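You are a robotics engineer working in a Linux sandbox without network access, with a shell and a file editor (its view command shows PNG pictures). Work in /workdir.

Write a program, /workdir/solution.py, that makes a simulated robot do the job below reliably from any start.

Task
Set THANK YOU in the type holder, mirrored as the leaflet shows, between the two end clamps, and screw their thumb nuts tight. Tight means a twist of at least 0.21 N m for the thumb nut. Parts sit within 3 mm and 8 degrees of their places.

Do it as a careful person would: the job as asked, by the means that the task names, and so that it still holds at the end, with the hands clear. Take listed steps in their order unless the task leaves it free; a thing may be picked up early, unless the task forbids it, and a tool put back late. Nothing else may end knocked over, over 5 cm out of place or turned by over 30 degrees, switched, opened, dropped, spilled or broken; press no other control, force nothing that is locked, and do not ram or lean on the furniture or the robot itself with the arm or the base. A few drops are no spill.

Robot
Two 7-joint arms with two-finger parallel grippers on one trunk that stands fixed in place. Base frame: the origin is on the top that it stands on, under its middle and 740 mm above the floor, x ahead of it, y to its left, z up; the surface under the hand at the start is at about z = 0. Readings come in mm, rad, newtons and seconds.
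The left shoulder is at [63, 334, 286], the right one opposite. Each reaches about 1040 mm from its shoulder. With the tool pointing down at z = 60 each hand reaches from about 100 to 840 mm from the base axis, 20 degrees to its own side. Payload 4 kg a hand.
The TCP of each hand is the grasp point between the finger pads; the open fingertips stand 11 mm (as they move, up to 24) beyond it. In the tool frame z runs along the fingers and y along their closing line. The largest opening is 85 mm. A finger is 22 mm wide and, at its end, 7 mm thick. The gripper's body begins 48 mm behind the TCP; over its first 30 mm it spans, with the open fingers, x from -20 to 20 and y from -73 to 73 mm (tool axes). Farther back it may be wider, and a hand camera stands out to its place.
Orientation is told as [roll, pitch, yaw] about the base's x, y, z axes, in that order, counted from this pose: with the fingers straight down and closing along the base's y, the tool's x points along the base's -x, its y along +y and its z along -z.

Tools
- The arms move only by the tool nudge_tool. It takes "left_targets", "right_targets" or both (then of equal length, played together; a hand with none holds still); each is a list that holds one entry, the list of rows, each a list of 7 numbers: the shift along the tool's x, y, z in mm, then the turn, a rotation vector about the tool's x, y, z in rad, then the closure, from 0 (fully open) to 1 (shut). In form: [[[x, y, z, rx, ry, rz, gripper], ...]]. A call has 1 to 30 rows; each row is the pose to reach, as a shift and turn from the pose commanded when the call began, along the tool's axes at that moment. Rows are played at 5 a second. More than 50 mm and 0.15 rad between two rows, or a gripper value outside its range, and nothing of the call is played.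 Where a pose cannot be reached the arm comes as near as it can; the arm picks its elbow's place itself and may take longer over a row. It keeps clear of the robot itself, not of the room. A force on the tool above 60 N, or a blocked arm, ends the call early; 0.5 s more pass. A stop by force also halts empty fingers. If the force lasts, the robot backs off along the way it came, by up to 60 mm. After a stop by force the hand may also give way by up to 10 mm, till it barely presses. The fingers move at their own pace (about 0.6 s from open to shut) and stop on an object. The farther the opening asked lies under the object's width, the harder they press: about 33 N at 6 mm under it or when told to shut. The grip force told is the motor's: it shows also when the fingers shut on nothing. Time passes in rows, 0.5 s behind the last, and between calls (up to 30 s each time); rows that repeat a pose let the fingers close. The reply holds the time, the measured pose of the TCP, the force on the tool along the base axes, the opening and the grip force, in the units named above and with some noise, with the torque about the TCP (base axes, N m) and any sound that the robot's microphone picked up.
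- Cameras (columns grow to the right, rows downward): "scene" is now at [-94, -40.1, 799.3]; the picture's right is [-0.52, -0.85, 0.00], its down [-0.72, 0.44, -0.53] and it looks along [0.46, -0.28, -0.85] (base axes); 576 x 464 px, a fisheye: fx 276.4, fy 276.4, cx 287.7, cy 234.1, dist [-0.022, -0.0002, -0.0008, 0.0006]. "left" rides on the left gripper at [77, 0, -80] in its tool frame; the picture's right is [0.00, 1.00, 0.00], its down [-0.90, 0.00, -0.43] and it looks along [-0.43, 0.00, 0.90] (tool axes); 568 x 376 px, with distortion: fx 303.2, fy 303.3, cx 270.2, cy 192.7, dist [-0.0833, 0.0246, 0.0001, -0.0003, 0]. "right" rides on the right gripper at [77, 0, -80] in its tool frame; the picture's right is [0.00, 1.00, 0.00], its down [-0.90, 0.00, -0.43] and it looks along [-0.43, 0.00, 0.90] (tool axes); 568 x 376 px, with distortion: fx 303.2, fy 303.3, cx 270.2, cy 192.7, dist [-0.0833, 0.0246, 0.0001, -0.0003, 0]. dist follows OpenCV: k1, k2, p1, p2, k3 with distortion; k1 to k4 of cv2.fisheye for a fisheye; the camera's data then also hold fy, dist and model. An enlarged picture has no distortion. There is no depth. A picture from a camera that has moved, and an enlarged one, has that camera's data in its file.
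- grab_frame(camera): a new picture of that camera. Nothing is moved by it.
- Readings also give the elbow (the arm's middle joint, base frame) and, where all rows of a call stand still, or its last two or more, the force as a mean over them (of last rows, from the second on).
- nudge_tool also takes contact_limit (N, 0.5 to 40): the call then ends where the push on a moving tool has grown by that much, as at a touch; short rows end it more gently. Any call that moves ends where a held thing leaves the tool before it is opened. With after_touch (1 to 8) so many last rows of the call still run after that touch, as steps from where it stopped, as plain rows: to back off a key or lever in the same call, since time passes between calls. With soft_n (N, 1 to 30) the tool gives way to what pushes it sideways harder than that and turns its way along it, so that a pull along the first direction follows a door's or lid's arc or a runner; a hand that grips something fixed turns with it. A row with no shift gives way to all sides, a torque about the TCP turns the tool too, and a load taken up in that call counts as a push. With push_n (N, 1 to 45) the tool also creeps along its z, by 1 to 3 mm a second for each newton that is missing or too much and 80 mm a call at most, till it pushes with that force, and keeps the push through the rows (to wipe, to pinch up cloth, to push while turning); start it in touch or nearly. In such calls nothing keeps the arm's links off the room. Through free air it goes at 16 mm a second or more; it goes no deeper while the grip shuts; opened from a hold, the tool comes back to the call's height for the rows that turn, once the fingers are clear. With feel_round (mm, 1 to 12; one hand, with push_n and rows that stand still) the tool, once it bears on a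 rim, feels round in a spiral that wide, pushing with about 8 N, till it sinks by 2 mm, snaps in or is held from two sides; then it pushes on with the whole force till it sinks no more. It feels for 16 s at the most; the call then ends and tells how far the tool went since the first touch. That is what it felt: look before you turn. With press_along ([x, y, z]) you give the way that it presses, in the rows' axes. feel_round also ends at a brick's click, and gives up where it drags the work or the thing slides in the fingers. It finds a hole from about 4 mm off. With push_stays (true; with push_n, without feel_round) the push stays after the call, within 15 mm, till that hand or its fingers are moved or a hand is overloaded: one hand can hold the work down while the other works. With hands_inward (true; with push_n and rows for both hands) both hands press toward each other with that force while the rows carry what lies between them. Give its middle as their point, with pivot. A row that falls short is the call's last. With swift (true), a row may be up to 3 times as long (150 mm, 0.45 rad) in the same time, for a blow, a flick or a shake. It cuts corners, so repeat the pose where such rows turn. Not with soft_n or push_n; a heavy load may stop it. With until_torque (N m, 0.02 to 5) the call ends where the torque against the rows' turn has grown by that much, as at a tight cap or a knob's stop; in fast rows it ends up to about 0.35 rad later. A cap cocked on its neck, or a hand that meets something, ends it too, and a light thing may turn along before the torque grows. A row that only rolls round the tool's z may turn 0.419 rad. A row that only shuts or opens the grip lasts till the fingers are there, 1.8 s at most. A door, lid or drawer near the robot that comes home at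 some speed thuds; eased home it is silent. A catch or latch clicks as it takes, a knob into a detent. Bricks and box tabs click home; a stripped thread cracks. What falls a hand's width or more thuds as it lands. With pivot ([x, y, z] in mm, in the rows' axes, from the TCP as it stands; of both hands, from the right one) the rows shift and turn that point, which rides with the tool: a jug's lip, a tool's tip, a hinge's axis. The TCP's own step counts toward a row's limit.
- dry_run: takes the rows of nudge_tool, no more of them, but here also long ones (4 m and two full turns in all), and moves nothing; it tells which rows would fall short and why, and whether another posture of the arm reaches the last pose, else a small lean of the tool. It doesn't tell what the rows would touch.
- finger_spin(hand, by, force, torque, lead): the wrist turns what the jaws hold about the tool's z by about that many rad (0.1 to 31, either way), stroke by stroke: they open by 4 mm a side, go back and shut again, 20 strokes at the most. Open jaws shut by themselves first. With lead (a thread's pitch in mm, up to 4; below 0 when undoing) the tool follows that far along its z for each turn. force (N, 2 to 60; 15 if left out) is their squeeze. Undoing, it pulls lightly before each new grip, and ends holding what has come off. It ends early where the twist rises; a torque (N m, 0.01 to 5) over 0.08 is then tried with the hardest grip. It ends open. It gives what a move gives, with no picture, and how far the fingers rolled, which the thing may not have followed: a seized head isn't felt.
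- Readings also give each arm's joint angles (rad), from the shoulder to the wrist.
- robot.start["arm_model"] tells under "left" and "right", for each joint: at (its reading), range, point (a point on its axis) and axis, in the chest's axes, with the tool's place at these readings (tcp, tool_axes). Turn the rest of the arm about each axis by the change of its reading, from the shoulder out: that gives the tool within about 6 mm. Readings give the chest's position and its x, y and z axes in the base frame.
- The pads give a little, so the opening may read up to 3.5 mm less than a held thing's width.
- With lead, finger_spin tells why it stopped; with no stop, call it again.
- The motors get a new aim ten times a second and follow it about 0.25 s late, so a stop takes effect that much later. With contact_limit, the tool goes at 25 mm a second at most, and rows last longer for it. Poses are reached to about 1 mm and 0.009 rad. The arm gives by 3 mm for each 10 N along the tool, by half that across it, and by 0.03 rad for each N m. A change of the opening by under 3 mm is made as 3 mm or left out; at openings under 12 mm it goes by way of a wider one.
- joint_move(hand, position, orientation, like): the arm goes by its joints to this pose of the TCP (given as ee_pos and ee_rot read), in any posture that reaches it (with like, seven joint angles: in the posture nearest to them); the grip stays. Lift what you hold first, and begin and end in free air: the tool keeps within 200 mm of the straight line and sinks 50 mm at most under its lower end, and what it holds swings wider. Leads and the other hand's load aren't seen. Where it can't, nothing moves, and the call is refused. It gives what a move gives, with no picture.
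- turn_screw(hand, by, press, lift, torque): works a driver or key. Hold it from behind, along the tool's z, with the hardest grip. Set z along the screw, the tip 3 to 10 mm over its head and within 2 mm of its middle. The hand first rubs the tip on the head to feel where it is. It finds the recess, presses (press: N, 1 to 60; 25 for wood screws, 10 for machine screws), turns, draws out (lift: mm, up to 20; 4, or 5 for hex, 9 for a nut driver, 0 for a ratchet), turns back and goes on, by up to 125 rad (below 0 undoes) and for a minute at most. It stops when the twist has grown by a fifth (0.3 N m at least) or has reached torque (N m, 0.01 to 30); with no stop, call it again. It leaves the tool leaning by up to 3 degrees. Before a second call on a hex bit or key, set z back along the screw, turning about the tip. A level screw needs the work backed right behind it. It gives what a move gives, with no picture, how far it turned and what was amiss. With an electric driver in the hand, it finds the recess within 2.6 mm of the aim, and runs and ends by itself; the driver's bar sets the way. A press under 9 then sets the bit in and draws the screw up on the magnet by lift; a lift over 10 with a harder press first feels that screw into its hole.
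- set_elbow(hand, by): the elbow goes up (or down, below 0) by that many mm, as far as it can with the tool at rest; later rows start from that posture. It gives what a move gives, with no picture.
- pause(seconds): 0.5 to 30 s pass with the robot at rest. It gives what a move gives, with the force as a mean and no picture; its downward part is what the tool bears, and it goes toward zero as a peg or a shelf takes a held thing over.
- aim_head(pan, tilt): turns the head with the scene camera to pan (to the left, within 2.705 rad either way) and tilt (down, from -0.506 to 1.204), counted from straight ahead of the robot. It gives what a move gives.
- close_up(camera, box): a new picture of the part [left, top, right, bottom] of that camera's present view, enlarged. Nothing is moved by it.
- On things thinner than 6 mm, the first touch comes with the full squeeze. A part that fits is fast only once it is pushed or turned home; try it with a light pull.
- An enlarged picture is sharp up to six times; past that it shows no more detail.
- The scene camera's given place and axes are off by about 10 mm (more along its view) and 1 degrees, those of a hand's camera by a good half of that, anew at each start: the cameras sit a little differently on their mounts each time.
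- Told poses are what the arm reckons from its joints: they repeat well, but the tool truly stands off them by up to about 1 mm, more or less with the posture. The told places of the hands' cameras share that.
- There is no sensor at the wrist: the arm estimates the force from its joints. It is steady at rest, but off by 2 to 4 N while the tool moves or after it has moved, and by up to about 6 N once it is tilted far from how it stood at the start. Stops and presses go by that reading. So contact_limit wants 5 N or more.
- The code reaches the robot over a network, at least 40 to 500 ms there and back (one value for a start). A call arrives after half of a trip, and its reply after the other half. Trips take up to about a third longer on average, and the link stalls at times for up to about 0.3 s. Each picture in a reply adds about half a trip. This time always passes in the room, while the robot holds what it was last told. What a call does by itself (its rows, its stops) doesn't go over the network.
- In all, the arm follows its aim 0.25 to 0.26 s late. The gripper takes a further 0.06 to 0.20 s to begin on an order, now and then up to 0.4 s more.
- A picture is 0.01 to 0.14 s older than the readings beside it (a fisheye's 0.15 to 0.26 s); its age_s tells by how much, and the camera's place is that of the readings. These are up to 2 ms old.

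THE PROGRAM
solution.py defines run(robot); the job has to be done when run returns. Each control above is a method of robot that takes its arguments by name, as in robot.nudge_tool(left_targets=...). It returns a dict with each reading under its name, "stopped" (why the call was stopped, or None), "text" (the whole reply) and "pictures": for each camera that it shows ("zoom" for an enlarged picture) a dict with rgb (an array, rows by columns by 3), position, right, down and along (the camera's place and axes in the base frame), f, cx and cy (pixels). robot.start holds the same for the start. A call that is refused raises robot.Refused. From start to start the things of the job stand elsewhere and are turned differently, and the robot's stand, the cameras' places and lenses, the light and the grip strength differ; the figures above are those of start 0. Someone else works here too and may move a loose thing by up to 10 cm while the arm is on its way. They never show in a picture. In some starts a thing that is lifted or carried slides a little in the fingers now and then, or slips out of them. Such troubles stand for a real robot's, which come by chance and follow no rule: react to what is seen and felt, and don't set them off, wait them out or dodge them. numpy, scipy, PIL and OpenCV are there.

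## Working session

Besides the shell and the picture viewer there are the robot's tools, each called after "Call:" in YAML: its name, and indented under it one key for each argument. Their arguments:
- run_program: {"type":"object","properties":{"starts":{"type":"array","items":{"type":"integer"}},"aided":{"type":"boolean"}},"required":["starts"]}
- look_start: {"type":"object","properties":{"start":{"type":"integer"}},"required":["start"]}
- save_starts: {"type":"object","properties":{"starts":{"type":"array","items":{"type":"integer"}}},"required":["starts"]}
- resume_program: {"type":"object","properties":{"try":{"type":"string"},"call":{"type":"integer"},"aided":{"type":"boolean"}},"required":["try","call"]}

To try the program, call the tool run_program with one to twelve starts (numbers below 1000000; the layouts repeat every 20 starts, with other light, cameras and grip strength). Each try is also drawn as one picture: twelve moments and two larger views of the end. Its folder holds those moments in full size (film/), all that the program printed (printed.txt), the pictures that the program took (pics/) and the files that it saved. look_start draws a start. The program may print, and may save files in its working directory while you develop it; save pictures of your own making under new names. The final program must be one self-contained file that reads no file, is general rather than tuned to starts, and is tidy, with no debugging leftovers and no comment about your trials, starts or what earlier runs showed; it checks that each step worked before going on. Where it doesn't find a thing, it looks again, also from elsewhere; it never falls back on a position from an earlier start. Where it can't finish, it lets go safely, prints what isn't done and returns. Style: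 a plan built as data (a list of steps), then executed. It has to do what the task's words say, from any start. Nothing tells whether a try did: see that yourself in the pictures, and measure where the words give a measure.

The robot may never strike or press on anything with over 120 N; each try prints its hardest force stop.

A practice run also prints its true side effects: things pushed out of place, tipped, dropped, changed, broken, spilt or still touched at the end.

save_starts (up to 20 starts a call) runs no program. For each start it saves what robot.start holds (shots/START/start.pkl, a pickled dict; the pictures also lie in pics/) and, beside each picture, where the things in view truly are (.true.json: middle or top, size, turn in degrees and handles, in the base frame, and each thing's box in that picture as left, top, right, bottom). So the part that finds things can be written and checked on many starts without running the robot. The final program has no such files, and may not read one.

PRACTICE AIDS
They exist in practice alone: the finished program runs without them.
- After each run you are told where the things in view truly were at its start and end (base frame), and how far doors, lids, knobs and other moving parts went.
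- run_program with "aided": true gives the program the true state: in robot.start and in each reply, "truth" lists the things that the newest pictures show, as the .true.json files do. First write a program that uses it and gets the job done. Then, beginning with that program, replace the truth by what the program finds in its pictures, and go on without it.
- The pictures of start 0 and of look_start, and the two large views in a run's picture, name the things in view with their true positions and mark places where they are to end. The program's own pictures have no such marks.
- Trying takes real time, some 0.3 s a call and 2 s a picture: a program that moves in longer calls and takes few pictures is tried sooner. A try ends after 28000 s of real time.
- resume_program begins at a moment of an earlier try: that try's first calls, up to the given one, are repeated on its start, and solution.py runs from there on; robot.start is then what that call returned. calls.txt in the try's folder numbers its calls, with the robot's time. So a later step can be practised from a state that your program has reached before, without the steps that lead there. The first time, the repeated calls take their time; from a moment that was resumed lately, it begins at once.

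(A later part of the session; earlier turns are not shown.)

```bash
cd /workdir && cat src/c_arm.py
```

```text
# ---------------------------------------------------------------------------------- the arms

TOOL_AXES = np.diag([-1.0, 1, -1, 1])
FULL_OPENING, WRIST, LINK, CAMERA = 85, 309.0, 48.0, (-77, 0, 80)
ROWS, STRIDE, TURN = 20, 45.0, 0.14
CARRY, HIGH = 92.0, 330.0  # heights of the TCP that clear the parts, and the leaflet
POST = [rod((0, 0, -40), (0, 0, 10), 42), rod((-5, 0, 0), (-5, 0, 800), 22),
        Solid(frame(-19, 0, 103), (91, 25, 9))]


def tip_depth(opening):
    """How far the fingertips stand beyond the TCP."""
    return 24 - 13 * (opening / FULL_OPENING) ** 3


@cache
def hand_balls(opening):
    """Balls (x, y, z, radius) that fill the hand, in its frame."""
    tip, half = -tip_depth(opening), opening / 2
    side = [(x, half + 3.5, tip + 3.5, 3.5) for x in (-7.5, 0, 7.5)]
    side += [(x, half + 6, tip + z, 6) for x in (-5, 5) for z in (13, 24)]
    side += [(0, half + 12, tip + 42, 15), (0, 53, 63, 20), (0, 22, 63, 20), (-50, 22, 160, 28)]
    middle = [(0, 0, z, 46) for z in (115, 165, 215, 265)] + [(32, 0, 110, 30), (-50, 0, 110, 28), (-85, 0, 95, 26)]
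    return np.array(side + [(x, -y, z, radius) for x, y, z, radius in side] + middle, float)


def place_balls(poses, balls):
    """The balls of a hand at each of the poses."""
    frames = frame(*np.reshape(poses, (-1, 5)).T)
    centres = balls[:, :3] @ frames[:, :3, :3].transpose(0, 2, 1) + frames[:, None, :3, 3]
    return np.concatenate([centres, np.broadcast_to(balls[:, 3:], centres.shape[:2] + (1,))], -1)


def subdivide(poses, stride):
    """Poses along the straight lines through the given ones, without the first."""
    path = []
    for a, b in itertools.pairwise(poses):
        count = int(max(norm((b - a)[:3]) / stride, norm((b - a)[3:]) / TURN)) + 1
        path += [a + (b - a) * k / count for k in range(1, count + 1)]


def travel(*poses):
    """The time that the way through the poses takes."""
    return sum(np.hypot(norm((b - a)[:3]) / 225, norm((b - a)[3:]) / 0.7) for a, b in itertools.pairwise(poses))


def above(pose, height=CARRY):
    """The pose drawn back along the fingers till the TCP is at that height."""
    return pose_like(frame(*pose) @ frame(z=(height - pose[2]) / np.cos(pose[4])), pose)


def pose_like(matrix, near):
    """The pose of a frame, with the count of turns in its yaw as in another pose."""
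    pose = pose_of(matrix)
    pose[3] = near[3] + wrap(pose[3] - near[3])
    return pose


class Arm:
    def __init__(self, robot, name):
        self.robot, self.name = robot, name
        start = robot.start
        model, chest = start["arm_model"][name], rigid(start["chest position"], np.array(start["chest axes"]).T)
        self.points, self.axes = apply(chest, model["point"]), np.array(model["axis"]) @ chest[:3, :3].T
        self.zero, self.limits = np.array(model["at"]), np.array(model["range"])
        self.limits[1, 0] = 0  # the upper arm is not to lean back
        self.home = chest @ rigid(model["tcp"], np.array(model["tool_axes"]).T) @ TOOL_AXES
        self.senses = np.sign([self.axes[0, 2], self.axes[6] @ self.home[:3, 2]])
        self.shoulder = np.r_[self.points[0, :2], self.points[1, 2]]
        self.column = rod((*self.shoulder[:2], 0), self.shoulder, 50)
        self.mount, self.holder = np.eye(4), None
        self.opening = FULL_OPENING
        self.read(start)
        self.camera = inv(self.hand) @ View(start["pictures"][name], self.mount).told

    # Its geometry

    def polar(self, pose):
        """The wrist's bearing and radius from the shoulder, the TCP's height, the roll and the pitch.

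        The roll is about how far the last joint stands from its middle.
        """
        x, y = pose[:2] + WRIST * np.sin(pose[4]) * np.array([np.cos(pose[3]), np.sin(pose[3])]) - self.shoulder[:2]
        return np.array([np.arctan2(y, x), np.hypot(x, y), pose[2], pose[3] - np.arctan2(y, x) - pi, pose[4]])

    def poses(self, polars):
        bearing, radius, z, roll, pitch = np.transpose(polars)
        yaw, lean = bearing + pi + roll, WRIST * np.sin(pitch)
        return np.stack([self.shoulder[0] + radius * np.cos(bearing) - lean * np.cos(yaw),
                         self.shoulder[1] + radius * np.sin(bearing) - lean * np.sin(yaw), z, yaw, pitch], -1)

    def arcs(self, polars):
        """Poses a row apart on the arcs through polar poses, without the first."""
        path = []
        for a, b in itertools.pairwise(polars):
            steps = np.diff(self.poses(np.linspace(a, b, 9)), axis=0) * 8
            count = int(max(norm(steps[:, :3], axis=1).max() / STRIDE, norm(steps[:, 3:], axis=1).max() / TURN)) + 1
            path.append(self.poses(np.linspace(a, b, count + 1)[1:]))
        return np.vstack(path)

    def unwound(self, matrix, roll=0.0):
        """The pose of a frame, with the count of turns that leaves the roll near the given one."""
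        return pose_like(matrix, (0, 0, 0, self.polar(pose_of(matrix))[0] + pi + roll))

    def strain(self, pose):
        """0 well inside the arm's range, and 1 at its end."""
        _, radius, z, roll, pitch = self.polar(pose)
        span = np.hypot(radius, z + WRIST * np.cos(pitch) - self.shoulder[2])
        return max(0, (310 - span) / 45, (span - 680) / 40, (abs(roll) - 2.6) / 0.38)

    def forward(self, joints):
        """The hand's frame, and a point and the axis of each joint."""
        moved, points, axes = np.eye(4), [], []
        for point, axis, angle in zip(self.points, self.axes, joints - self.zero):
            points.append(apply(moved, point))
            axes.append(moved[:3, :3] @ axis)
            turn = cv2.Rodrigues(axis * angle)[0]
            moved = moved @ rigid(point - turn @ point, turn)
        return moved @ self.home, np.array(points), np.array(axes)

    def toward(self, joints, target, elbow_free=False):
        """The joints after their least move toward a frame, and balls that fill the links."""
        hand, points, axes = self.forward(joints)
        error = np.r_[(target - hand)[:3, 3] / 1000, cv2.Rodrigues(target[:3, :3] @ hand[:3, :3].T)[0].ravel()]
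        jacobian = np.r_[np.cross(axes, hand[:3, 3] - points).T / 1000, axes.T] * [1, 1, elbow_free, 1, 1, 1, 1]
        change = jacobian.T @ np.linalg.solve(jacobian @ jacobian.T + 1e-5 * np.eye(6), error)
        centres = np.r_[np.linspace(points[1], points[3], 7)[1:], np.linspace(points[3], points[5], 6)[1:]]
        return joints + change / max(1, 2 * norm(change)), np.c_[centres, np.full(len(centres), LINK)]

    def posture(self, pose):
        """The joints for a pose with the elbow at its highest."""
        bearing, _, _, roll, _ = self.polar(pose)
        joints = np.array([self.senses[0] * bearing, 0.6, 0, 1.7, 0, 0.85, self.senses[1] * roll])
        for _ in range(8):
            joints, _ = self.toward(joints, frame(*pose))
        return joints

    def spare(self, joints):
        return np.minimum(joints - self.limits[:, 0], self.limits[:, 1] - joints)

    def follow(self, joints, path, elbow_free=False):
        """For each pose of a path, the joints, and balls that fill the links."""
        postures, links = [], []
        for target in frame(*path.T):
            for _ in range(2):
                joints, balls = self.toward(joints, target, elbow_free)
            postures.append(joints)
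            links.append(balls)
        return np.array(postures), np.array(links)

    def solids(self, pose=None):
        """What the arm fills now, or would fill at a pose."""
        hand, points, _ = self.forward(self.joints if pose is None else self.posture(pose))
        return [rod(points[1], points[3], LINK), rod(points[3], points[5], LINK),
                *(Solid(hand @ frame(*ball[:3]), (0, 0, 0), ball[3]) for ball in hand_balls(round(self.width)))]

    # Its controls

    def read(self, reply, aim=None):
        """Takes in a reply.  Rows count from the commanded frame, which is kept track of as aim."""
        self.joints = np.array(reply[f"{self.name}_joint angles"])
        self.width = reply[f"{self.name}_width"]
        self.hand = rigid(reply[f"{self.name}_ee_pos"],
                          Rotation.from_euler("xyz", reply[f"{self.name}_ee_rot"]).as_matrix())
        error = np.full(6, np.inf) if aim is None else untwist(inv(aim) @ self.hand)
        if norm(error[:3]) > 3 or norm(error[3:]) > 0.03:
            self.aim, self.sureness = self.hand, 1
        else:
            self.sureness = min(self.sureness + 1, 6)
            self.aim = aim @ twist(error / self.sureness)
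        self.pose = self.unwound(self.aim, self.senses[1] * self.joints[6])

    def rows(self, poses):
        origin = inv(self.aim @ TOOL_AXES)
        return [[*map(float, untwist(origin @ frame(*pose) @ TOOL_AXES)), float(1 - self.opening / FULL_OPENING)]
                for pose in poses]

    def nudge(self, rows, aim=None, **options):
        """Plays the rows.  Returns why they were not played to their end, or None."""
        reply = self.robot.nudge_tool(**{f"{self.name}_targets": [rows]}, **options)
        hindrance = reply["stopped"] or ("out of reach" if "out of reach" in reply["text"] else None)
        self.read(reply, None if hindrance else aim)
        return hindrance

    def stay(self, count=1, **options):
        return self.nudge([[0, 0, 0, 0, 0, 0, float(1 - self.opening / FULL_OPENING)]] * count,
                          None if options else self.aim, **options)

    def play(self, path, **options):
        return self.nudge(self.rows(path), frame(*path[-1]), **options)

    def move(self, *poses, stride=STRIDE, **options):
        """Goes through the poses on straight lines.  Returns why it ended early, or None."""
        path = subdivide([self.pose, *poses], stride)
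        for stretch in np.array_split(path, (len(path) - 1) // ROWS + 1):
            hindrance = self.play(stretch, **options)
            if hindrance:
                return hindrance
        return None

    def go(self, *poses):
        hindrance = self.move(*poses)
        if hindrance:
            raise Setback(f"the {self.name} arm did not get through: {hindrance}")

    def feel(self, *poses):
        """Goes slowly.  Returns whether it got there without being stopped by a touch."""
        return not self.move(*poses, stride=4, contact_limit=14)

    def set_opening(self, opening):
        self.opening = opening
        self.stay()

    def would_pass(self, path):
        reply = self.robot.dry_run(**{f"{self.name}_targets": [self.rows(path)]})
        return "fall short" not in reply["text"]

    def raise_elbow(self):
        self.read(self.robot.set_elbow(hand=self.name, by=300), self.aim)

    def unfold(self, pose):
        """Goes by its joints into the plain posture for an upright pose."""
        self.read(self.robot.joint_move(hand=self.name, position=pose[:3].tolist(),
                                        orientation=[0, 0, float(wrap(pose[3]))], like=self.posture(pose).tolist()))

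    def spin(self):
        """Turns what is between the fingers down its thread.  Returns whether it came tight."""
        reply = self.robot.finger_spin(hand=self.name, by=31, lead=THREAD_LEAD, torque=TORQUE)
        self.read(reply)
        self.opening = min(self.width, FULL_OPENING)
        return "torque asked" in (reply["stopped"] or "")

    def look(self):
        view = View(self.robot.grab_frame(camera=self.name)["pictures"][self.name], self.mount)
        self.hand = view.told @ inv(self.camera)
        return view
```

```bash
cd /workdir && cat src/d_room.py
```

```text
# ---------------------------------------------------------------------------------- planning

HOLDER_BOXES = [(0, 0, 124, 56, PLATE_TOP), (0, 0, 142, 11, PLATE_TOP), (0, 0, 59, 12, RAIL_TOP),
                (0, 50, 78, 5, RAIL_TOP), (0, -50, 78, 5, RAIL_TOP),
                (STUD_X, 0, 4, 4, STUD_TOP), (-STUD_X, 0, 4, 4, STUD_TOP)]
TABLE_CELLS = grid(np.arange(-550, 551, 50), np.arange(-350, 351, 50), 15).reshape(-1, 3)
FREE_SPOTS = grid(np.arange(-300, 301, 60), np.arange(-250, 111, 60)).reshape(-1, 3)
PITCHES = np.arange(-4, 5) * 0.2
TABLE = Solid(frame(z=-50), (2000, 2000, 50))
PLAY = 10.0  # the fingers open by this much more than a part is wide


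@dataclass
class Hold:
    arm: Arm
    part: Part
    grip: np.ndarray  # the hand's frame in the part's
    width: float

    def pose(self, place):
        return self.arm.unwound(place @ self.grip)

    def corners(self):
        """Points on the part, as balls in the hand's frame."""
        points = [(x + u * a, v * b, z) for x, a, b in self.part.shape.boxes
                  for u in (-1, 0, 1) for v in (-1, 0, 1) for z in (1, self.part.shape.height)]
        return np.c_[apply(inv(self.grip), points), np.zeros(len(points))]

    def balls(self):
        return np.vstack([hand_balls(round(self.width + PLAY)), self.corners()])


def effort(hold, goal):
    """A rough measure in seconds, by which plain, near and well seen holds come first."""
    arm, pick, put = hold.arm, hold.pose(hold.part.place), hold.pose(goal)
    awkwardness = 8 * abs(pick[4]) + 3 * max(arm.strain(pick), arm.strain(put)) ** 2
    return travel(arm.pose, above(pick), above(put)) + awkwardness + hold.part.seen_from / 300


def paths(arm, start, end):
    """Paths between two poses: the plain arc, then detours, the shortest first."""
    start, end = arm.polar(start), arm.polar(end)
    yield arm.arcs([start, end])
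    dice = np.random.default_rng(0)

    def raised(polar, height):
        return np.r_[polar[:2], max(polar[2], height), polar[3:]]

    def astray(share):
        polar = dice.normal(start + (end - start) * share, (0.2, 90, 0, 1, 0.15))
        return np.r_[polar[:2], dice.uniform(CARRY, HIGH + 30), polar[3:]]

    detours = [[np.r_[start[:3], end[3:]]], [np.r_[end[:3], start[3:]]], [raised(end, start[2])],
               [raised(start, end[2])], [raised(start, HIGH), raised(end, HIGH)]]
    detours += [[np.r_[polar[0], radius, 135, roll, 0] for polar in (start, end)]
                for radius in (225, 245) for roll in (start[3], end[3], -2, -1, 0, 1, 2)]
    detours += [[astray(0.5)] for _ in range(100)] + [[astray(0.15), astray(0.85)] for _ in range(400)]
    yield from sorted((arm.arcs([start, *vias, end]) for vias in detours
                       if all(arm.strain(via) < 1 for via in arm.poses(vias))), key=len)


class Room:
    """What is known of the table, and the ways that the arms can take over it."""

    def __init__(self, arms):
        self.arms = arms
        self.fixed = POST + [arm.column for arm in arms]
        self.holder, self.furniture = None, []
        self.loose, self.placed = [], {}
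        self.unseen = np.ones(len(TABLE_CELLS), bool)
        self.barred = []

    @property
    def obstacles(self):
        return self.fixed + self.furniture

    def furnish(self, views):
        leaflet, _ = max((find_leaflet(view, self.holder) for view in views), key=lambda found: found[1])
        wall, _ = max((find_wall(view, self.holder) for view in views), key=lambda found: found[1])
        sheet = leaflet @ frame(0, -7, 0, pi / 2, -pi / 3)
        self.furniture = [Solid(sheet @ frame(150, 0, -20), (150, 210, 20), 8),
                          Solid(leaflet @ frame(0, 155, 125), (210, 35, 130), 8),
                          Solid(wall @ frame(0, 200, 500), (2000, 200, 1000))]

    def holder_solids(self):
        return [Solid(self.holder @ frame(x, y, top / 2), (a, b, top / 2)) for x, y, a, b, top in HOLDER_BOXES]

    def neighbours(self, place, but=None):
        """The low things round a place."""
        parts = [part for part in (*self.loose, *self.placed.values())
                 if part is not but and apart(part.place, place) < 150]
        return [solid for part in parts for solid in part.solids()] + self.holder_solids()

    def parts(self, kind):
        return [part for part in self.loose if part.kind == kind]

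    def on_holder(self, place):
        x, y, _ = apply(inv(self.holder), place[:3, 3])
        return abs(x) < 128 and abs(y) < 60

    def is_free(self, spot, but):
        return clearance(np.r_[spot[:2, 3], 5, 70], self.neighbours(spot, but) + self.obstacles) > 0

    # What the pictures show

    def in_sight(self, eye, points, solids, radius=0.0):
        """For each point, whether a cone of that radius from the eye to it is clear of the solids."""
        points = np.reshape(points, (-1, 1, 3))
        lengths = norm(points - eye, axis=-1, keepdims=True)
        shares = 45 / lengths + (1 - 45 / lengths) * np.linspace(0, 1, 24)[:, None]
        rays = eye + shares * (points - eye)
        return np.all([(solid.distance(rays) > radius * shares[..., 0]).all(1) for solid in solids], axis=0)

    def in_plain_view(self, view, points, solids):
        points = np.reshape(points, (-1, 3))
        around = points[:, None] + grid([-25, 25], [-25, 25]).reshape(-1, 3)
        sharp = norm(points - view.eye, axis=1) ** 2 / view.eye[2] < 1.9 * view.picture["f"]
        return sharp & np.isfinite(view.colours(around)).all((1, 2)) & self.in_sight(view.eye, points, solids, 20)

    def notice(self, view, base, screens=None):
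        """Takes the parts in a picture into the list.  Given what may screen parts, strikes out the missing."""
        if screens is not None:
            screens = screens + self.obstacles
            self.unseen &= ~self.in_plain_view(view, apply(base, TABLE_CELLS), screens)
            self.loose = [part for part in self.loose if self.on_holder(part.place)
                          or not self.in_plain_view(view, part.top, screens)[0]]
        seen = []
        for _, part in sorted((hit for family in FAMILIES for hit in match(view, base, family)),
                              key=lambda hit: -hit[0]):
            if all(apart(part.place, other.place) > 25 for other in seen):
                seen.append(part)
                if not self.on_holder(part.place) and self.in_sight(view.eye, part.top, self.obstacles)[0]:
                    self.enter(part, view)

    def enter(self, part, view):
        part.seen_from = norm(view.eye - part.top)
        same = [other for other in self.loose if apart(part.place, other.place) < 30]
        if all(part.seen_from < max(other.seen_from, 300) for other in same):
            self.loose = [other for other in self.loose if other not in same] + [part]

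    def lose(self, place):
        """Marks the table round a place as to be looked at anew."""
        self.unseen |= norm(apply(self.holder, TABLE_CELLS)[:, :2] - place[:2, 3], axis=1) < 150

    # Ways

    def easy(self, arm, joints, path, others=(), elbow_free=False):
        """For each pose of a path, whether the joints are off their ends and the links are clear."""
        postures, links = arm.follow(joints, path, elbow_free)
        least_spare, least_gap = (0.02, 0) if elbow_free else (0.06, 8)
        off_ends = (arm.spare(postures) > np.minimum(least_spare, arm.spare(joints) - 0.03)).all(1)
        solids = [solid for solid in (*self.obstacles, *others) if solid is not arm.column]
        gaps = np.min([solid.distance(links[..., :3]).min(1) for solid in solids], axis=0) - LINK
        return off_ends & (gaps > least_gap) & (np.abs(postures[:, 2] - joints[2]) < 0.8)

    def way(self, arm, start, end, balls, others=()):
        """The poses of the quickest clear way between two, or None."""
        solids = [*self.obstacles, *others]
        margin = min(20, clearance(place_balls([start, end], balls), solids) - 1)
        clear = (path for path in paths(arm, start, end) if clearance(place_balls(path, balls), solids) > margin
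                 and clearance(place_balls(subdivide([start, *path], 15), balls), solids) > margin)
        joints = arm.posture(start)
        return next((path for path in clear if self.easy(arm, joints, path, others)[1:].all()), None)

    def allows(self, arm, poses, balls, margin):
        """Whether the arm can go straight through the poses."""
        if max(map(arm.strain, poses)) > 1:
            return False
        if any(arm is other and travel(poses[0], pose) < 0.15 for other, pose in self.barred):
            return False
        if clearance(place_balls(np.linspace(poses[0], poses[-1], 5), balls), self.obstacles) < margin:
            return False
        joints = arm.posture(poses[0])
        return arm.spare(joints).min() > 0.09 and self.easy(arm, joints, np.array(poses)).all()

    def fits(self, hold, place, low_things=()):
        """Whether the hand can come down to the part, or with it, at that place."""
        pose, balls = hold.pose(place), hold.balls()
        return (clearance(place_balls(np.linspace(pose, above(pose), 7), balls), low_things) > 0.9
                and self.allows(hold.arm, [above(pose), pose], balls, 4))

    def holds(self, part, any_way=False):
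        """The holds by which a part can be taken: those to put it in by, or any."""
        shape, low_things = part.shape, self.neighbours(part.place, part) + [TABLE]
        for arm, (x, turn, width, direct), pitch in itertools.product(self.arms, shape.holds, PITCHES):
            if any_way or (direct and not pitch):
                tips = frame(x, 0, shape.tip_height + 11 * abs(np.sin(pitch)), turn, pitch)
                hold = Hold(arm, part, tips @ frame(z=tip_depth(width)), width)
                if self.fits(hold, part.place, low_things):
                    yield hold

    def goals(self, hold, step):
        """The frames in which the hold can put its part in place."""
        symmetry = hold.part.shape.symmetry
        for yaw in np.arange(symmetry) * 2 * pi / symmetry:
            goal = hold.arm.holder @ frame(*step.place) @ frame(yaw=yaw)
            if step.action != "screw" or 0.6 < hold.arm.polar(hold.pose(goal))[3] < 2.2:
                yield goal

    def spots(self, holder, but):
        """Frames on the table in which a part can be laid down."""
        places = [holder @ frame(*spot) for spot in FREE_SPOTS]
        return [place @ frame(yaw=yaw) for place in places if self.is_free(place, but)
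                for yaw in np.arange(0.2, 2 * pi, pi / 3)]

    def can_carry(self, hold, goal):
        arm, pick, put = hold.arm, above(hold.pose(hold.part.place)), above(hold.pose(goal))
        return self.fits(hold, goal) and self.way(arm, pick, put, hold.balls()) is not None

    def can_fetch(self, hold):
        return self.way(hold.arm, hold.arm.pose, above(hold.pose(hold.part.place)), hold.balls()) is not None

    def is_handy(self, part, step):
        """Whether a part can be put in place with ease from where it lies."""
        return any(self.can_carry(hold, goal) for hold in self.holds(part)
                   if not hold.arm.strain(hold.pose(part.place)) for goal in self.goals(hold, step))

    def plan(self, step):
        """A hold, the part's goal, and whether that is its place in the holder and not just a handier one."""
        parts = self.parts(step.kind)
        transfers = [(hold, goal) for part in parts for hold in self.holds(part) for goal in self.goals(hold, step)]
        for hold, goal in sorted(transfers, key=lambda transfer: effort(*transfer)):
            if self.can_carry(hold, goal) and self.can_fetch(hold):
                return hold, goal, True
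        holds = [hold for part in parts for hold in self.holds(part, any_way=True)]
        for hold in sorted(holds, key=lambda hold: effort(hold, hold.part.place))[:12]:
            spots = [spot for spot in self.spots(hold.arm.holder, hold.part) if hold.arm.strain(hold.pose(spot)) < 0.6]
            if self.can_fetch(hold):
                handy = (spot for spot in sorted(spots, key=lambda spot: effort(hold, spot))
                         if self.fits(hold, spot) and self.is_handy(Part(step.kind, spot), step))
                for spot in itertools.islice(handy, 5):
                    if self.can_carry(hold, spot):
                        return hold, spot, False
        return None

    def outlooks(self, point, heights):
        """Arms and poses from which a hand's camera has the point in the middle, the handiest first."""
        choices = [(arm, arm.unwound(frame(*point[:2], height, yaw) @ frame(39 - 0.48 * height)))
                   for arm in self.arms for height in heights for yaw in np.arange(0, 2 * pi, pi / 6)]
        for arm, pose in sorted(choices, key=lambda choice: travel(choice[0].pose, choice[1])):
            if (self.in_sight(apply(frame(*pose), CAMERA), point, self.obstacles, 10)[0]
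                    and self.allows(arm, [pose], hand_balls(FULL_OPENING), 20)):
                yield arm, pose

    def rests(self, arm):
        """Poses high over the table and away from the holder, the handiest first."""
        poses = [arm.unwound(frame(*arm.shoulder[:2], HIGH, yaw) @ frame(-radius))
                 for radius in (360, 460) for yaw in np.arange(0.8, 5.5, 0.25)]
        for pose in sorted(poses, key=lambda pose: travel(arm.pose, pose)):
            x, y, _ = apply(inv(self.holder), pose[:3])
            if abs(x) < 800 and np.hypot(x, y) > 280 and self.allows(arm, [pose], hand_balls(FULL_OPENING), 30):
                yield pose
```

```bash
cd /workdir && cat src/e_job.py
```

```text
# ---------------------------------------------------------------------------------- the work

# The hand's x, z and yaw in the holder's frame for the views by which its camera is calibrated.
CALIBRATION_VIEWS = [(-50, 220, 0), (-100, 110, 0), (100, 110, 0), (100, 110, pi), (-100, 110, pi), (50, 220, pi)]
HOLDER_FIT = ([15, 15, 8, 0.02, 0.02, 0.03], (15, 5, 2))
STANDING_FIT = ([3, 3, 0.7, 0.003, 0.003, 0.1], (3, 1.5, 1.2))
PLACED_FIT = ([2, 2, 2, 0.01, 0.01, 0.08], (3, 1.5, 1.2))
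HELD_FIT = ([2, 1, 1.5, 0.01, 0.05, 0.02], (3, 1.5, 1.2))
LOW = 62.0  # the height of the TCP at which the fingertips are just above a block on the table
ATTEMPTS = 8


class Job:
    def __init__(self, robot):
        self.robot = robot
        self.arms = [Arm(robot, name) for name in ("left", "right")]
        self.room = Room(self.arms)
        self.scene_mount = np.eye(4)
        self.hold = None

    # Getting about

    def other(self, arm):
        return self.arms[arm is self.arms[0]]

    def follow(self, arm, path):
        """Plays a path.  The elbow drifts aside as the hand turns, and is raised again when need be."""
        raised = False
        while len(path):
            easy = self.room.easy(arm, arm.joints, path[:ROWS], self.other(arm).solids(), elbow_free=True)
            stretch = path[:len(easy) if easy.all() else np.argmin(easy)]
            passable = len(stretch) and arm.would_pass(stretch)
            if passable:
                hindrance = arm.play(stretch)
                if hindrance:
                    raise Setback(f"the {arm.name} arm was stopped on its way: {hindrance}")
                path = path[len(stretch):]
            elif raised:
                self.room.barred.append((arm, path[-1]))
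                raise Setback(f"the {arm.name} arm cannot go the way that was planned")
            raised = not (passable and easy.all()) or abs(arm.joints[2]) > 0.45
            if raised:
                arm.raise_elbow()

    def travel(self, arm, pose, balls=hand_balls(FULL_OPENING)):
        path = self.room.way(arm, arm.pose, pose, balls)
        if path is None:
            self.room.barred.append((arm, pose))
            raise Setback(f"the {arm.name} arm has no clear way")
        sweep = [arm.follow(arm.posture(arm.pose), path)[1], place_balls([*path, above(pose, 30)], balls)]
        self.make_room(self.other(arm), np.vstack([part.reshape(-1, 4) for part in sweep]))
        self.follow(arm, path)

    def make_room(self, arm, sweep):
        """Takes an arm out of the way of the other."""
        gap = clearance(sweep, arm.solids())
        if gap < 60:
            gaps = [(min(clearance(sweep, arm.solids(pose)), 120), pose) for pose in self.room.rests(arm)]
            self.rest(arm, [pose for wider, pose in sorted(gaps, key=lambda pair: -pair[0]) if wider > gap + 10])
        if clearance(sweep, arm.solids()) < 5:
            raise Setback(f"the {arm.name} arm is in the way")

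    def rest(self, arm, poses):
        for pose in itertools.islice(poses, 5):
            path = self.room.way(arm, arm.pose, pose, hand_balls(round(arm.width)), self.other(arm).solids())
            if path is not None:
                return self.follow(arm, path)

    def views_of(self, point, heights):
        """Views of a point by the hands' cameras, each from another side."""
        tried = []
        while True:
            choices = ((arm, pose) for arm, pose in self.room.outlooks(point, heights)
                       if all(abs(wrap(pose[3] - yaw)) > 1 for yaw in tried))
            arm, pose = next(choices, (None, None))
            if arm is None:
                return
            tried.append(pose[3])
            with suppress(Setback):
                self.travel(arm, pose)
                yield arm, arm.look()

    # Finding things

    def scene(self):
        return View(self.robot.grab_frame(camera="scene")["pictures"]["scene"], self.scene_mount)

    def scene_tiles(self, scene):
        """Enlarged pictures that cover the table."""
        tiles, size = [], scene.rgb.shape[1::-1]
        for x, y in itertools.product((-380, 0, 380), (-160, 160)):
            corners = scene.pixels(apply(self.room.holder, grid([x - 230, x + 230], [y - 200, y + 200]))).reshape(-1, 2)
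            low, high = np.clip([corners.min(0), corners.max(0)], 0, size)
            if (high - low).min() > 20:
                with suppress(self.robot.Refused):
                    reply = self.robot.close_up(camera="scene", box=[*map(int, low), *map(int, high)])
                    tiles.append(reply["pictures"]["zoom"])
        return tiles

    def spot_holder(self):
        """A view of the scene that shows the holder, and the holder's frame in it."""
        scene = View(self.robot.start["pictures"]["scene"], self.scene_mount)
        for pan in (0, -0.6, 0.6, None):
            holder = find_holder(scene)
            if holder is not None:
                return scene, holder
            if pan is not None:
                self.robot.aim_head(pan=pan, tilt=1.0)
                scene = self.scene()
        raise Setback("the type holder is not to be seen")

    def overlook_holder(self):
        """The holder's frame as a hand's camera sees it from high up."""
        for _, view in self.views_of(self.room.holder[:3, 3], [HIGH]):
            guess = find_holder(view)
            if guess is None or travel(pose_of(inv(guess) @ self.room.holder), np.zeros(5)) > 0.4:
                guess = self.room.holder
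            _, share, traced = fit(view, HOLDER_EDGES, guess, *HOLDER_FIT)
            if share > 0.5:
                return calibrate([view], [traced], guess, HAND_MOUNT, FREE_ON_TABLE)[1]
        raise Setback("the hands' cameras do not find the type holder")

    def calibrate_hand(self, arm):
        """Finds the mount of the hand's camera and the holder's frame.  Returns the pictures taken."""
        room, views, traces = self.room, [], []
        for x, z, yaw in CALIBRATION_VIEWS:
            polar = arm.polar(arm.unwound(room.holder @ frame(x, 0, z, yaw)))
            choices = [arm.poses(polar + (0, out, up, turn, 0)) for out, up, turn in sorted(
                itertools.product((0, 40, -40, 80, -80, -120, -160), (0, 50), (0, 0.5, -0.5)),
                key=lambda change: norm(np.multiply(change, (1, 1, 100))))]
            pose = next((pose for pose in choices if room.allows(arm, [pose], hand_balls(FULL_OPENING), 20)), None)
            if pose is not None:
                with suppress(Setback):
                    self.travel(arm, pose)
                    view = arm.look()
                    _, share, traced = fit(view, HOLDER_EDGES, room.holder, *HOLDER_FIT)
                    if share > 0.25:
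                        views.append(view)
                        traces.append(traced)
        if len(views) >= 3:
            mount, holder, _ = calibrate(views, traces, room.holder, HAND_MOUNT, FREE_ON_TABLE)
            views = [View(view.picture, mount) for view in views]
            traces = [trace(view, HOLDER_EDGES, holder, 2) for view in views]
            mount, holder, error = calibrate(views, traces, holder, HAND_MOUNT, FREE_ON_TABLE)
            if error < 0.5:
                arm.mount, arm.holder = mount, holder
                return [view.picture for view in views]
        print(f"The {arm.name} hand's camera could not be calibrated, so that hand is left out.")
        return []

    def survey(self):
        room = self.room
        for arm in self.arms:
            if arm.pose[2] < HIGH:
                arm.move(above(arm.pose, HIGH))
        scene, room.holder = self.spot_holder()
        traced = fit(scene, HOLDER_EDGES, room.holder, HOLDER_FIT[0], (15, 8, 6))[2]
        tiles = self.scene_tiles(scene)
        room.furnish([scene])

        def align(holder):
            room.holder = holder
            self.scene_mount = calibrate([scene], [traced], holder, SCENE_MOUNT, np.full(6, 1e-4))[0]
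            room.furnish([View(scene.picture, self.scene_mount)])

        for arm in self.arms:
            if arm.joints[1] < 0:
                arm.unfold(next(room.rests(arm), arm.pose))
        align(self.overlook_holder())
        pictures = {}
        for arm in sorted(self.arms, key=lambda arm: apart(arm.hand, room.holder)):
            pictures[arm] = self.calibrate_hand(arm)
            if pictures[arm]:
                align(arm.holder)
        room.arms = [arm for arm in self.arms if pictures[arm]]
        for tile in tiles:
            room.notice(View(tile, self.scene_mount), room.holder)
        for arm in room.arms:
            for picture in pictures[arm][::5]:
                room.notice(View(picture, arm.mount), arm.holder)

    def take_in(self, view, base):
        screens = [solid for arm in self.arms for solid in arm.solids()]
        if self.hold:
            screens += Part(self.hold.part.kind, self.hold.arm.hand @ inv(self.hold.grip)).solids()
        self.room.notice(view, base, screens)

    def search(self, kind):
        """Looks for a part from the head, then with the hands wherever the table has not been seen."""
        room = self.room
        for thorough in (False, True):
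            room.unseen |= thorough
            if not thorough:
                for tile in self.scene_tiles(self.scene()):
                    self.take_in(View(tile, self.scene_mount), room.holder)
            while not room.parts(kind) and room.unseen.any():
                cells = apply(room.holder, TABLE_CELLS)
                crowds = (norm(cells[:, None] - cells[room.unseen], axis=-1) < 160).sum(1)
                index = np.argmax(crowds * room.unseen)
                room.unseen[index] = False
                for arm, view in itertools.islice(self.views_of(cells[index], [220, HIGH]), 1):
                    self.take_in(view, arm.holder)
            if room.parts(kind):
                return
        raise Setback(f"no {kind} is to be found")

    # Handling parts

    def inspect(self, hold):
        """Looks at the part under the hand.  Returns whether it is still about there, and can be taken so."""
        room, arm, old = self.room, hold.arm, hold.part
        view = arm.look()
        room.loose.remove(old)
        self.take_in(view, arm.holder)
        part = min(room.parts(old.kind), key=lambda part: apart(part.place, old.place), default=None)
        if part is None or apart(part.place, old.place) > 20:
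            room.lose(old.place)
            return False
        place, share, _ = fit(view, part.shape.edges, part.place, *STANDING_FIT)
        x, y, _, yaw, _ = pose_of(place if share > 0.5 else part.place)
        old_yaw = pose_of(old.place)[3]
        turn = wrap(yaw - old_yaw, 2 * pi / part.shape.symmetry)
        part.place, hold.part = frame(x, y, part.place[2, 3], old_yaw + turn), part
        return abs(turn) < 0.3 and room.fits(hold, part.place, room.neighbours(part.place, part))

    def pick_up(self, hold):
        arm, pose = hold.arm, hold.pose(hold.part.place)
        if not arm.feel(above(pose, pose[2] + 25), pose):
            raise Setback(f"the fingers met something on the way down to the {hold.part.kind}")
        arm.set_opening(0)
        if abs(arm.width - hold.width) > 2.5:
            arm.set_opening(hold.width + PLAY)
            raise Setback(f"the fingers did not shut on the {hold.part.kind}")
        self.room.loose.remove(hold.part)
        self.hold = hold
        arm.go(above(pose))

    def check_hold(self):
        """Measures how the part sits in the fingers.  Returns the view."""
        hold, arm = self.hold, self.hold.arm
        if abs(arm.width - hold.width) > 2.5:
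            raise Setback(f"the {hold.part.kind} has slipped")
        view = arm.look()
        place, share, _ = fit(view, hold.part.shape.edges, arm.hand @ inv(hold.grip), *HELD_FIT, pose_of(hold.grip)[3])
        if share < 0.5:
            raise Setback(f"the {hold.part.kind} does not sit in the fingers as it should")
        hold.grip = inv(place) @ arm.hand
        return view

    def lower(self, goal, *offsets):
        """Takes the part slowly through offsets (x, z) from its goal.  Returns how high above that it ends."""
        hold, arm = self.hold, self.hold.arm
        if offsets:
            arm.feel(*(hold.pose(arm.holder @ frame(x, 0, z) @ inv(arm.holder) @ goal) for x, z in offsets))
        return (arm.hand @ inv(hold.grip))[2, 3] - goal[2, 3]

    def let_go(self):
        hold, self.hold = self.hold, None
        hold.arm.set_opening(hold.width + PLAY)

    def lift(self, arm):
        if arm.pose[2] < CARRY - 3:
            arm.go(above(arm.pose))

    def lay_down(self, spot):
        """Lays the part on the table, if the spot is free."""
        hold = self.hold
        self.take_in(hold.arm.look(), hold.arm.holder)
        if not self.room.is_free(spot, None):
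            raise Setback("the spot on the table is taken")
        self.lower(spot, (0, 25), (0, -1))
        self.let_go()
        self.room.loose.append(Part(hold.part.kind, spot))
        self.lift(hold.arm)

    # The three actions; each begins with the part held over its goal

    def hang(self, step, goal, depth=2.5):
        """Puts the part's hole over the stud and lowers it till it is less than depth above its goal."""
        arm = self.hold.arm
        for _ in range(3):
            self.check_hold()
            height = self.lower(goal, (0, STUD_TOP - step.place[2] + 5), (0, depth - 3.5))
            if height > depth:
                arm.stay(2, push_n=10, feel_round=3)
                height = self.lower(goal)
            if height < depth:
                return self.let_go()
            self.lift(arm)
        raise Setback(f"the {step.kind} does not go over the stud")

    def set(self, step, goal):
        """Lowers the block a little to the right of its place, and slides it against its neighbour."""
        arm, lead = self.hold.arm, min(3, COLUMNS[-1] - step.place[0])
        over_rails = RAIL_TOP - PLATE_TOP + 3
        for _ in range(3):
            self.check_hold()
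            height = self.lower(goal, (3, 35), (3, over_rails))
            if height < over_rails + 2:
                height = self.lower(goal, (lead, over_rails), (lead, -0.5))
            if height < 3:
                if lead:
                    self.lower(goal, (0, -0.5))
                return self.let_go()
            self.lift(arm)
        raise Setback(f"the {step.kind} block does not go down between the rails")

    def screw(self, step, goal):
        arm = self.hold.arm
        self.hang(step, goal, depth=10)
        for _ in range(6):
            if arm.spin():
                return
        raise Setback("the nut does not come tight")

    def verify(self, arm, step, goal):
        self.lift(arm)
        part = Part(step.kind, goal)
        part.place, share, _ = fit(arm.look(), part.shape.edges, goal, *PLACED_FIT)
        error = untwist(inv(goal) @ part.place)
        if share < 0.5 or norm(error[:3]) > 3 or norm(error[3:]) > 0.12:
            raise Setback(f"the {step.kind} does not sit in its place")
        self.room.placed[step] = part

    # The plan

    def attempt(self, step):
        """Puts a part in place, or does what must come first: finds it, or lays it where it is handier."""
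        room = self.room
        if not room.parts(step.kind):
            self.search(step.kind)
        plan = room.plan(step)
        if plan is None:
            raise Setback(f"there is no way to take the {step.kind}")
        hold, goal, final = plan
        arm = hold.arm
        arm.opening = hold.width + PLAY
        self.travel(arm, above(hold.pose(hold.part.place)), hold.balls())
        if self.inspect(hold):
            self.pick_up(hold)
            self.travel(arm, above(hold.pose(goal)), hold.balls())
            if final:
                getattr(self, step.action)(step, goal)
                self.verify(arm, step, goal)
            else:
                self.lay_down(goal)

    def recover(self):
        """Gets the hands empty and up."""
        hold = self.hold
        if hold and hold.arm.width < 15:
            self.room.lose(hold.arm.hand)
            self.let_go()
        for arm in self.arms:
            self.lift(arm)
        if self.hold:
            spots = sorted(self.room.spots(hold.arm.holder, None), key=lambda spot: travel(hold.arm.pose, hold.pose(spot)))
            for spot in itertools.islice((spot for spot in spots if self.room.fits(hold, spot)), 1):
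                self.travel(hold.arm, above(hold.pose(spot)), hold.balls())
                self.lay_down(spot)

    def carry_out(self, step):
        for _ in range(ATTEMPTS):
            try:
                self.recover()
                if not self.hold:
                    self.attempt(step)
            except Setback as setback:
                print(f"Setback: {setback}.")
            if step in self.room.placed:
                print(f"Done: {step}.")
                return True
        return False

    def finish(self):
        for _ in range(3):
            with suppress(Setback):
                self.recover()
        for arm in self.arms:
            if arm.pose[2] < HIGH - 50:
                with suppress(Setback):
                    self.rest(arm, self.room.rests(arm))


def run(robot):
    job = Job(robot)
    try:
        job.survey()
    except Setback as setback:
        print(f"Nothing is done: {setback}.")
        return
    for step in PLAN:
        if not job.carry_out(step):
            break
    job.finish()
    for step in PLAN:
        if step not in job.room.placed:
            print(f"Not done: {step}.")
```

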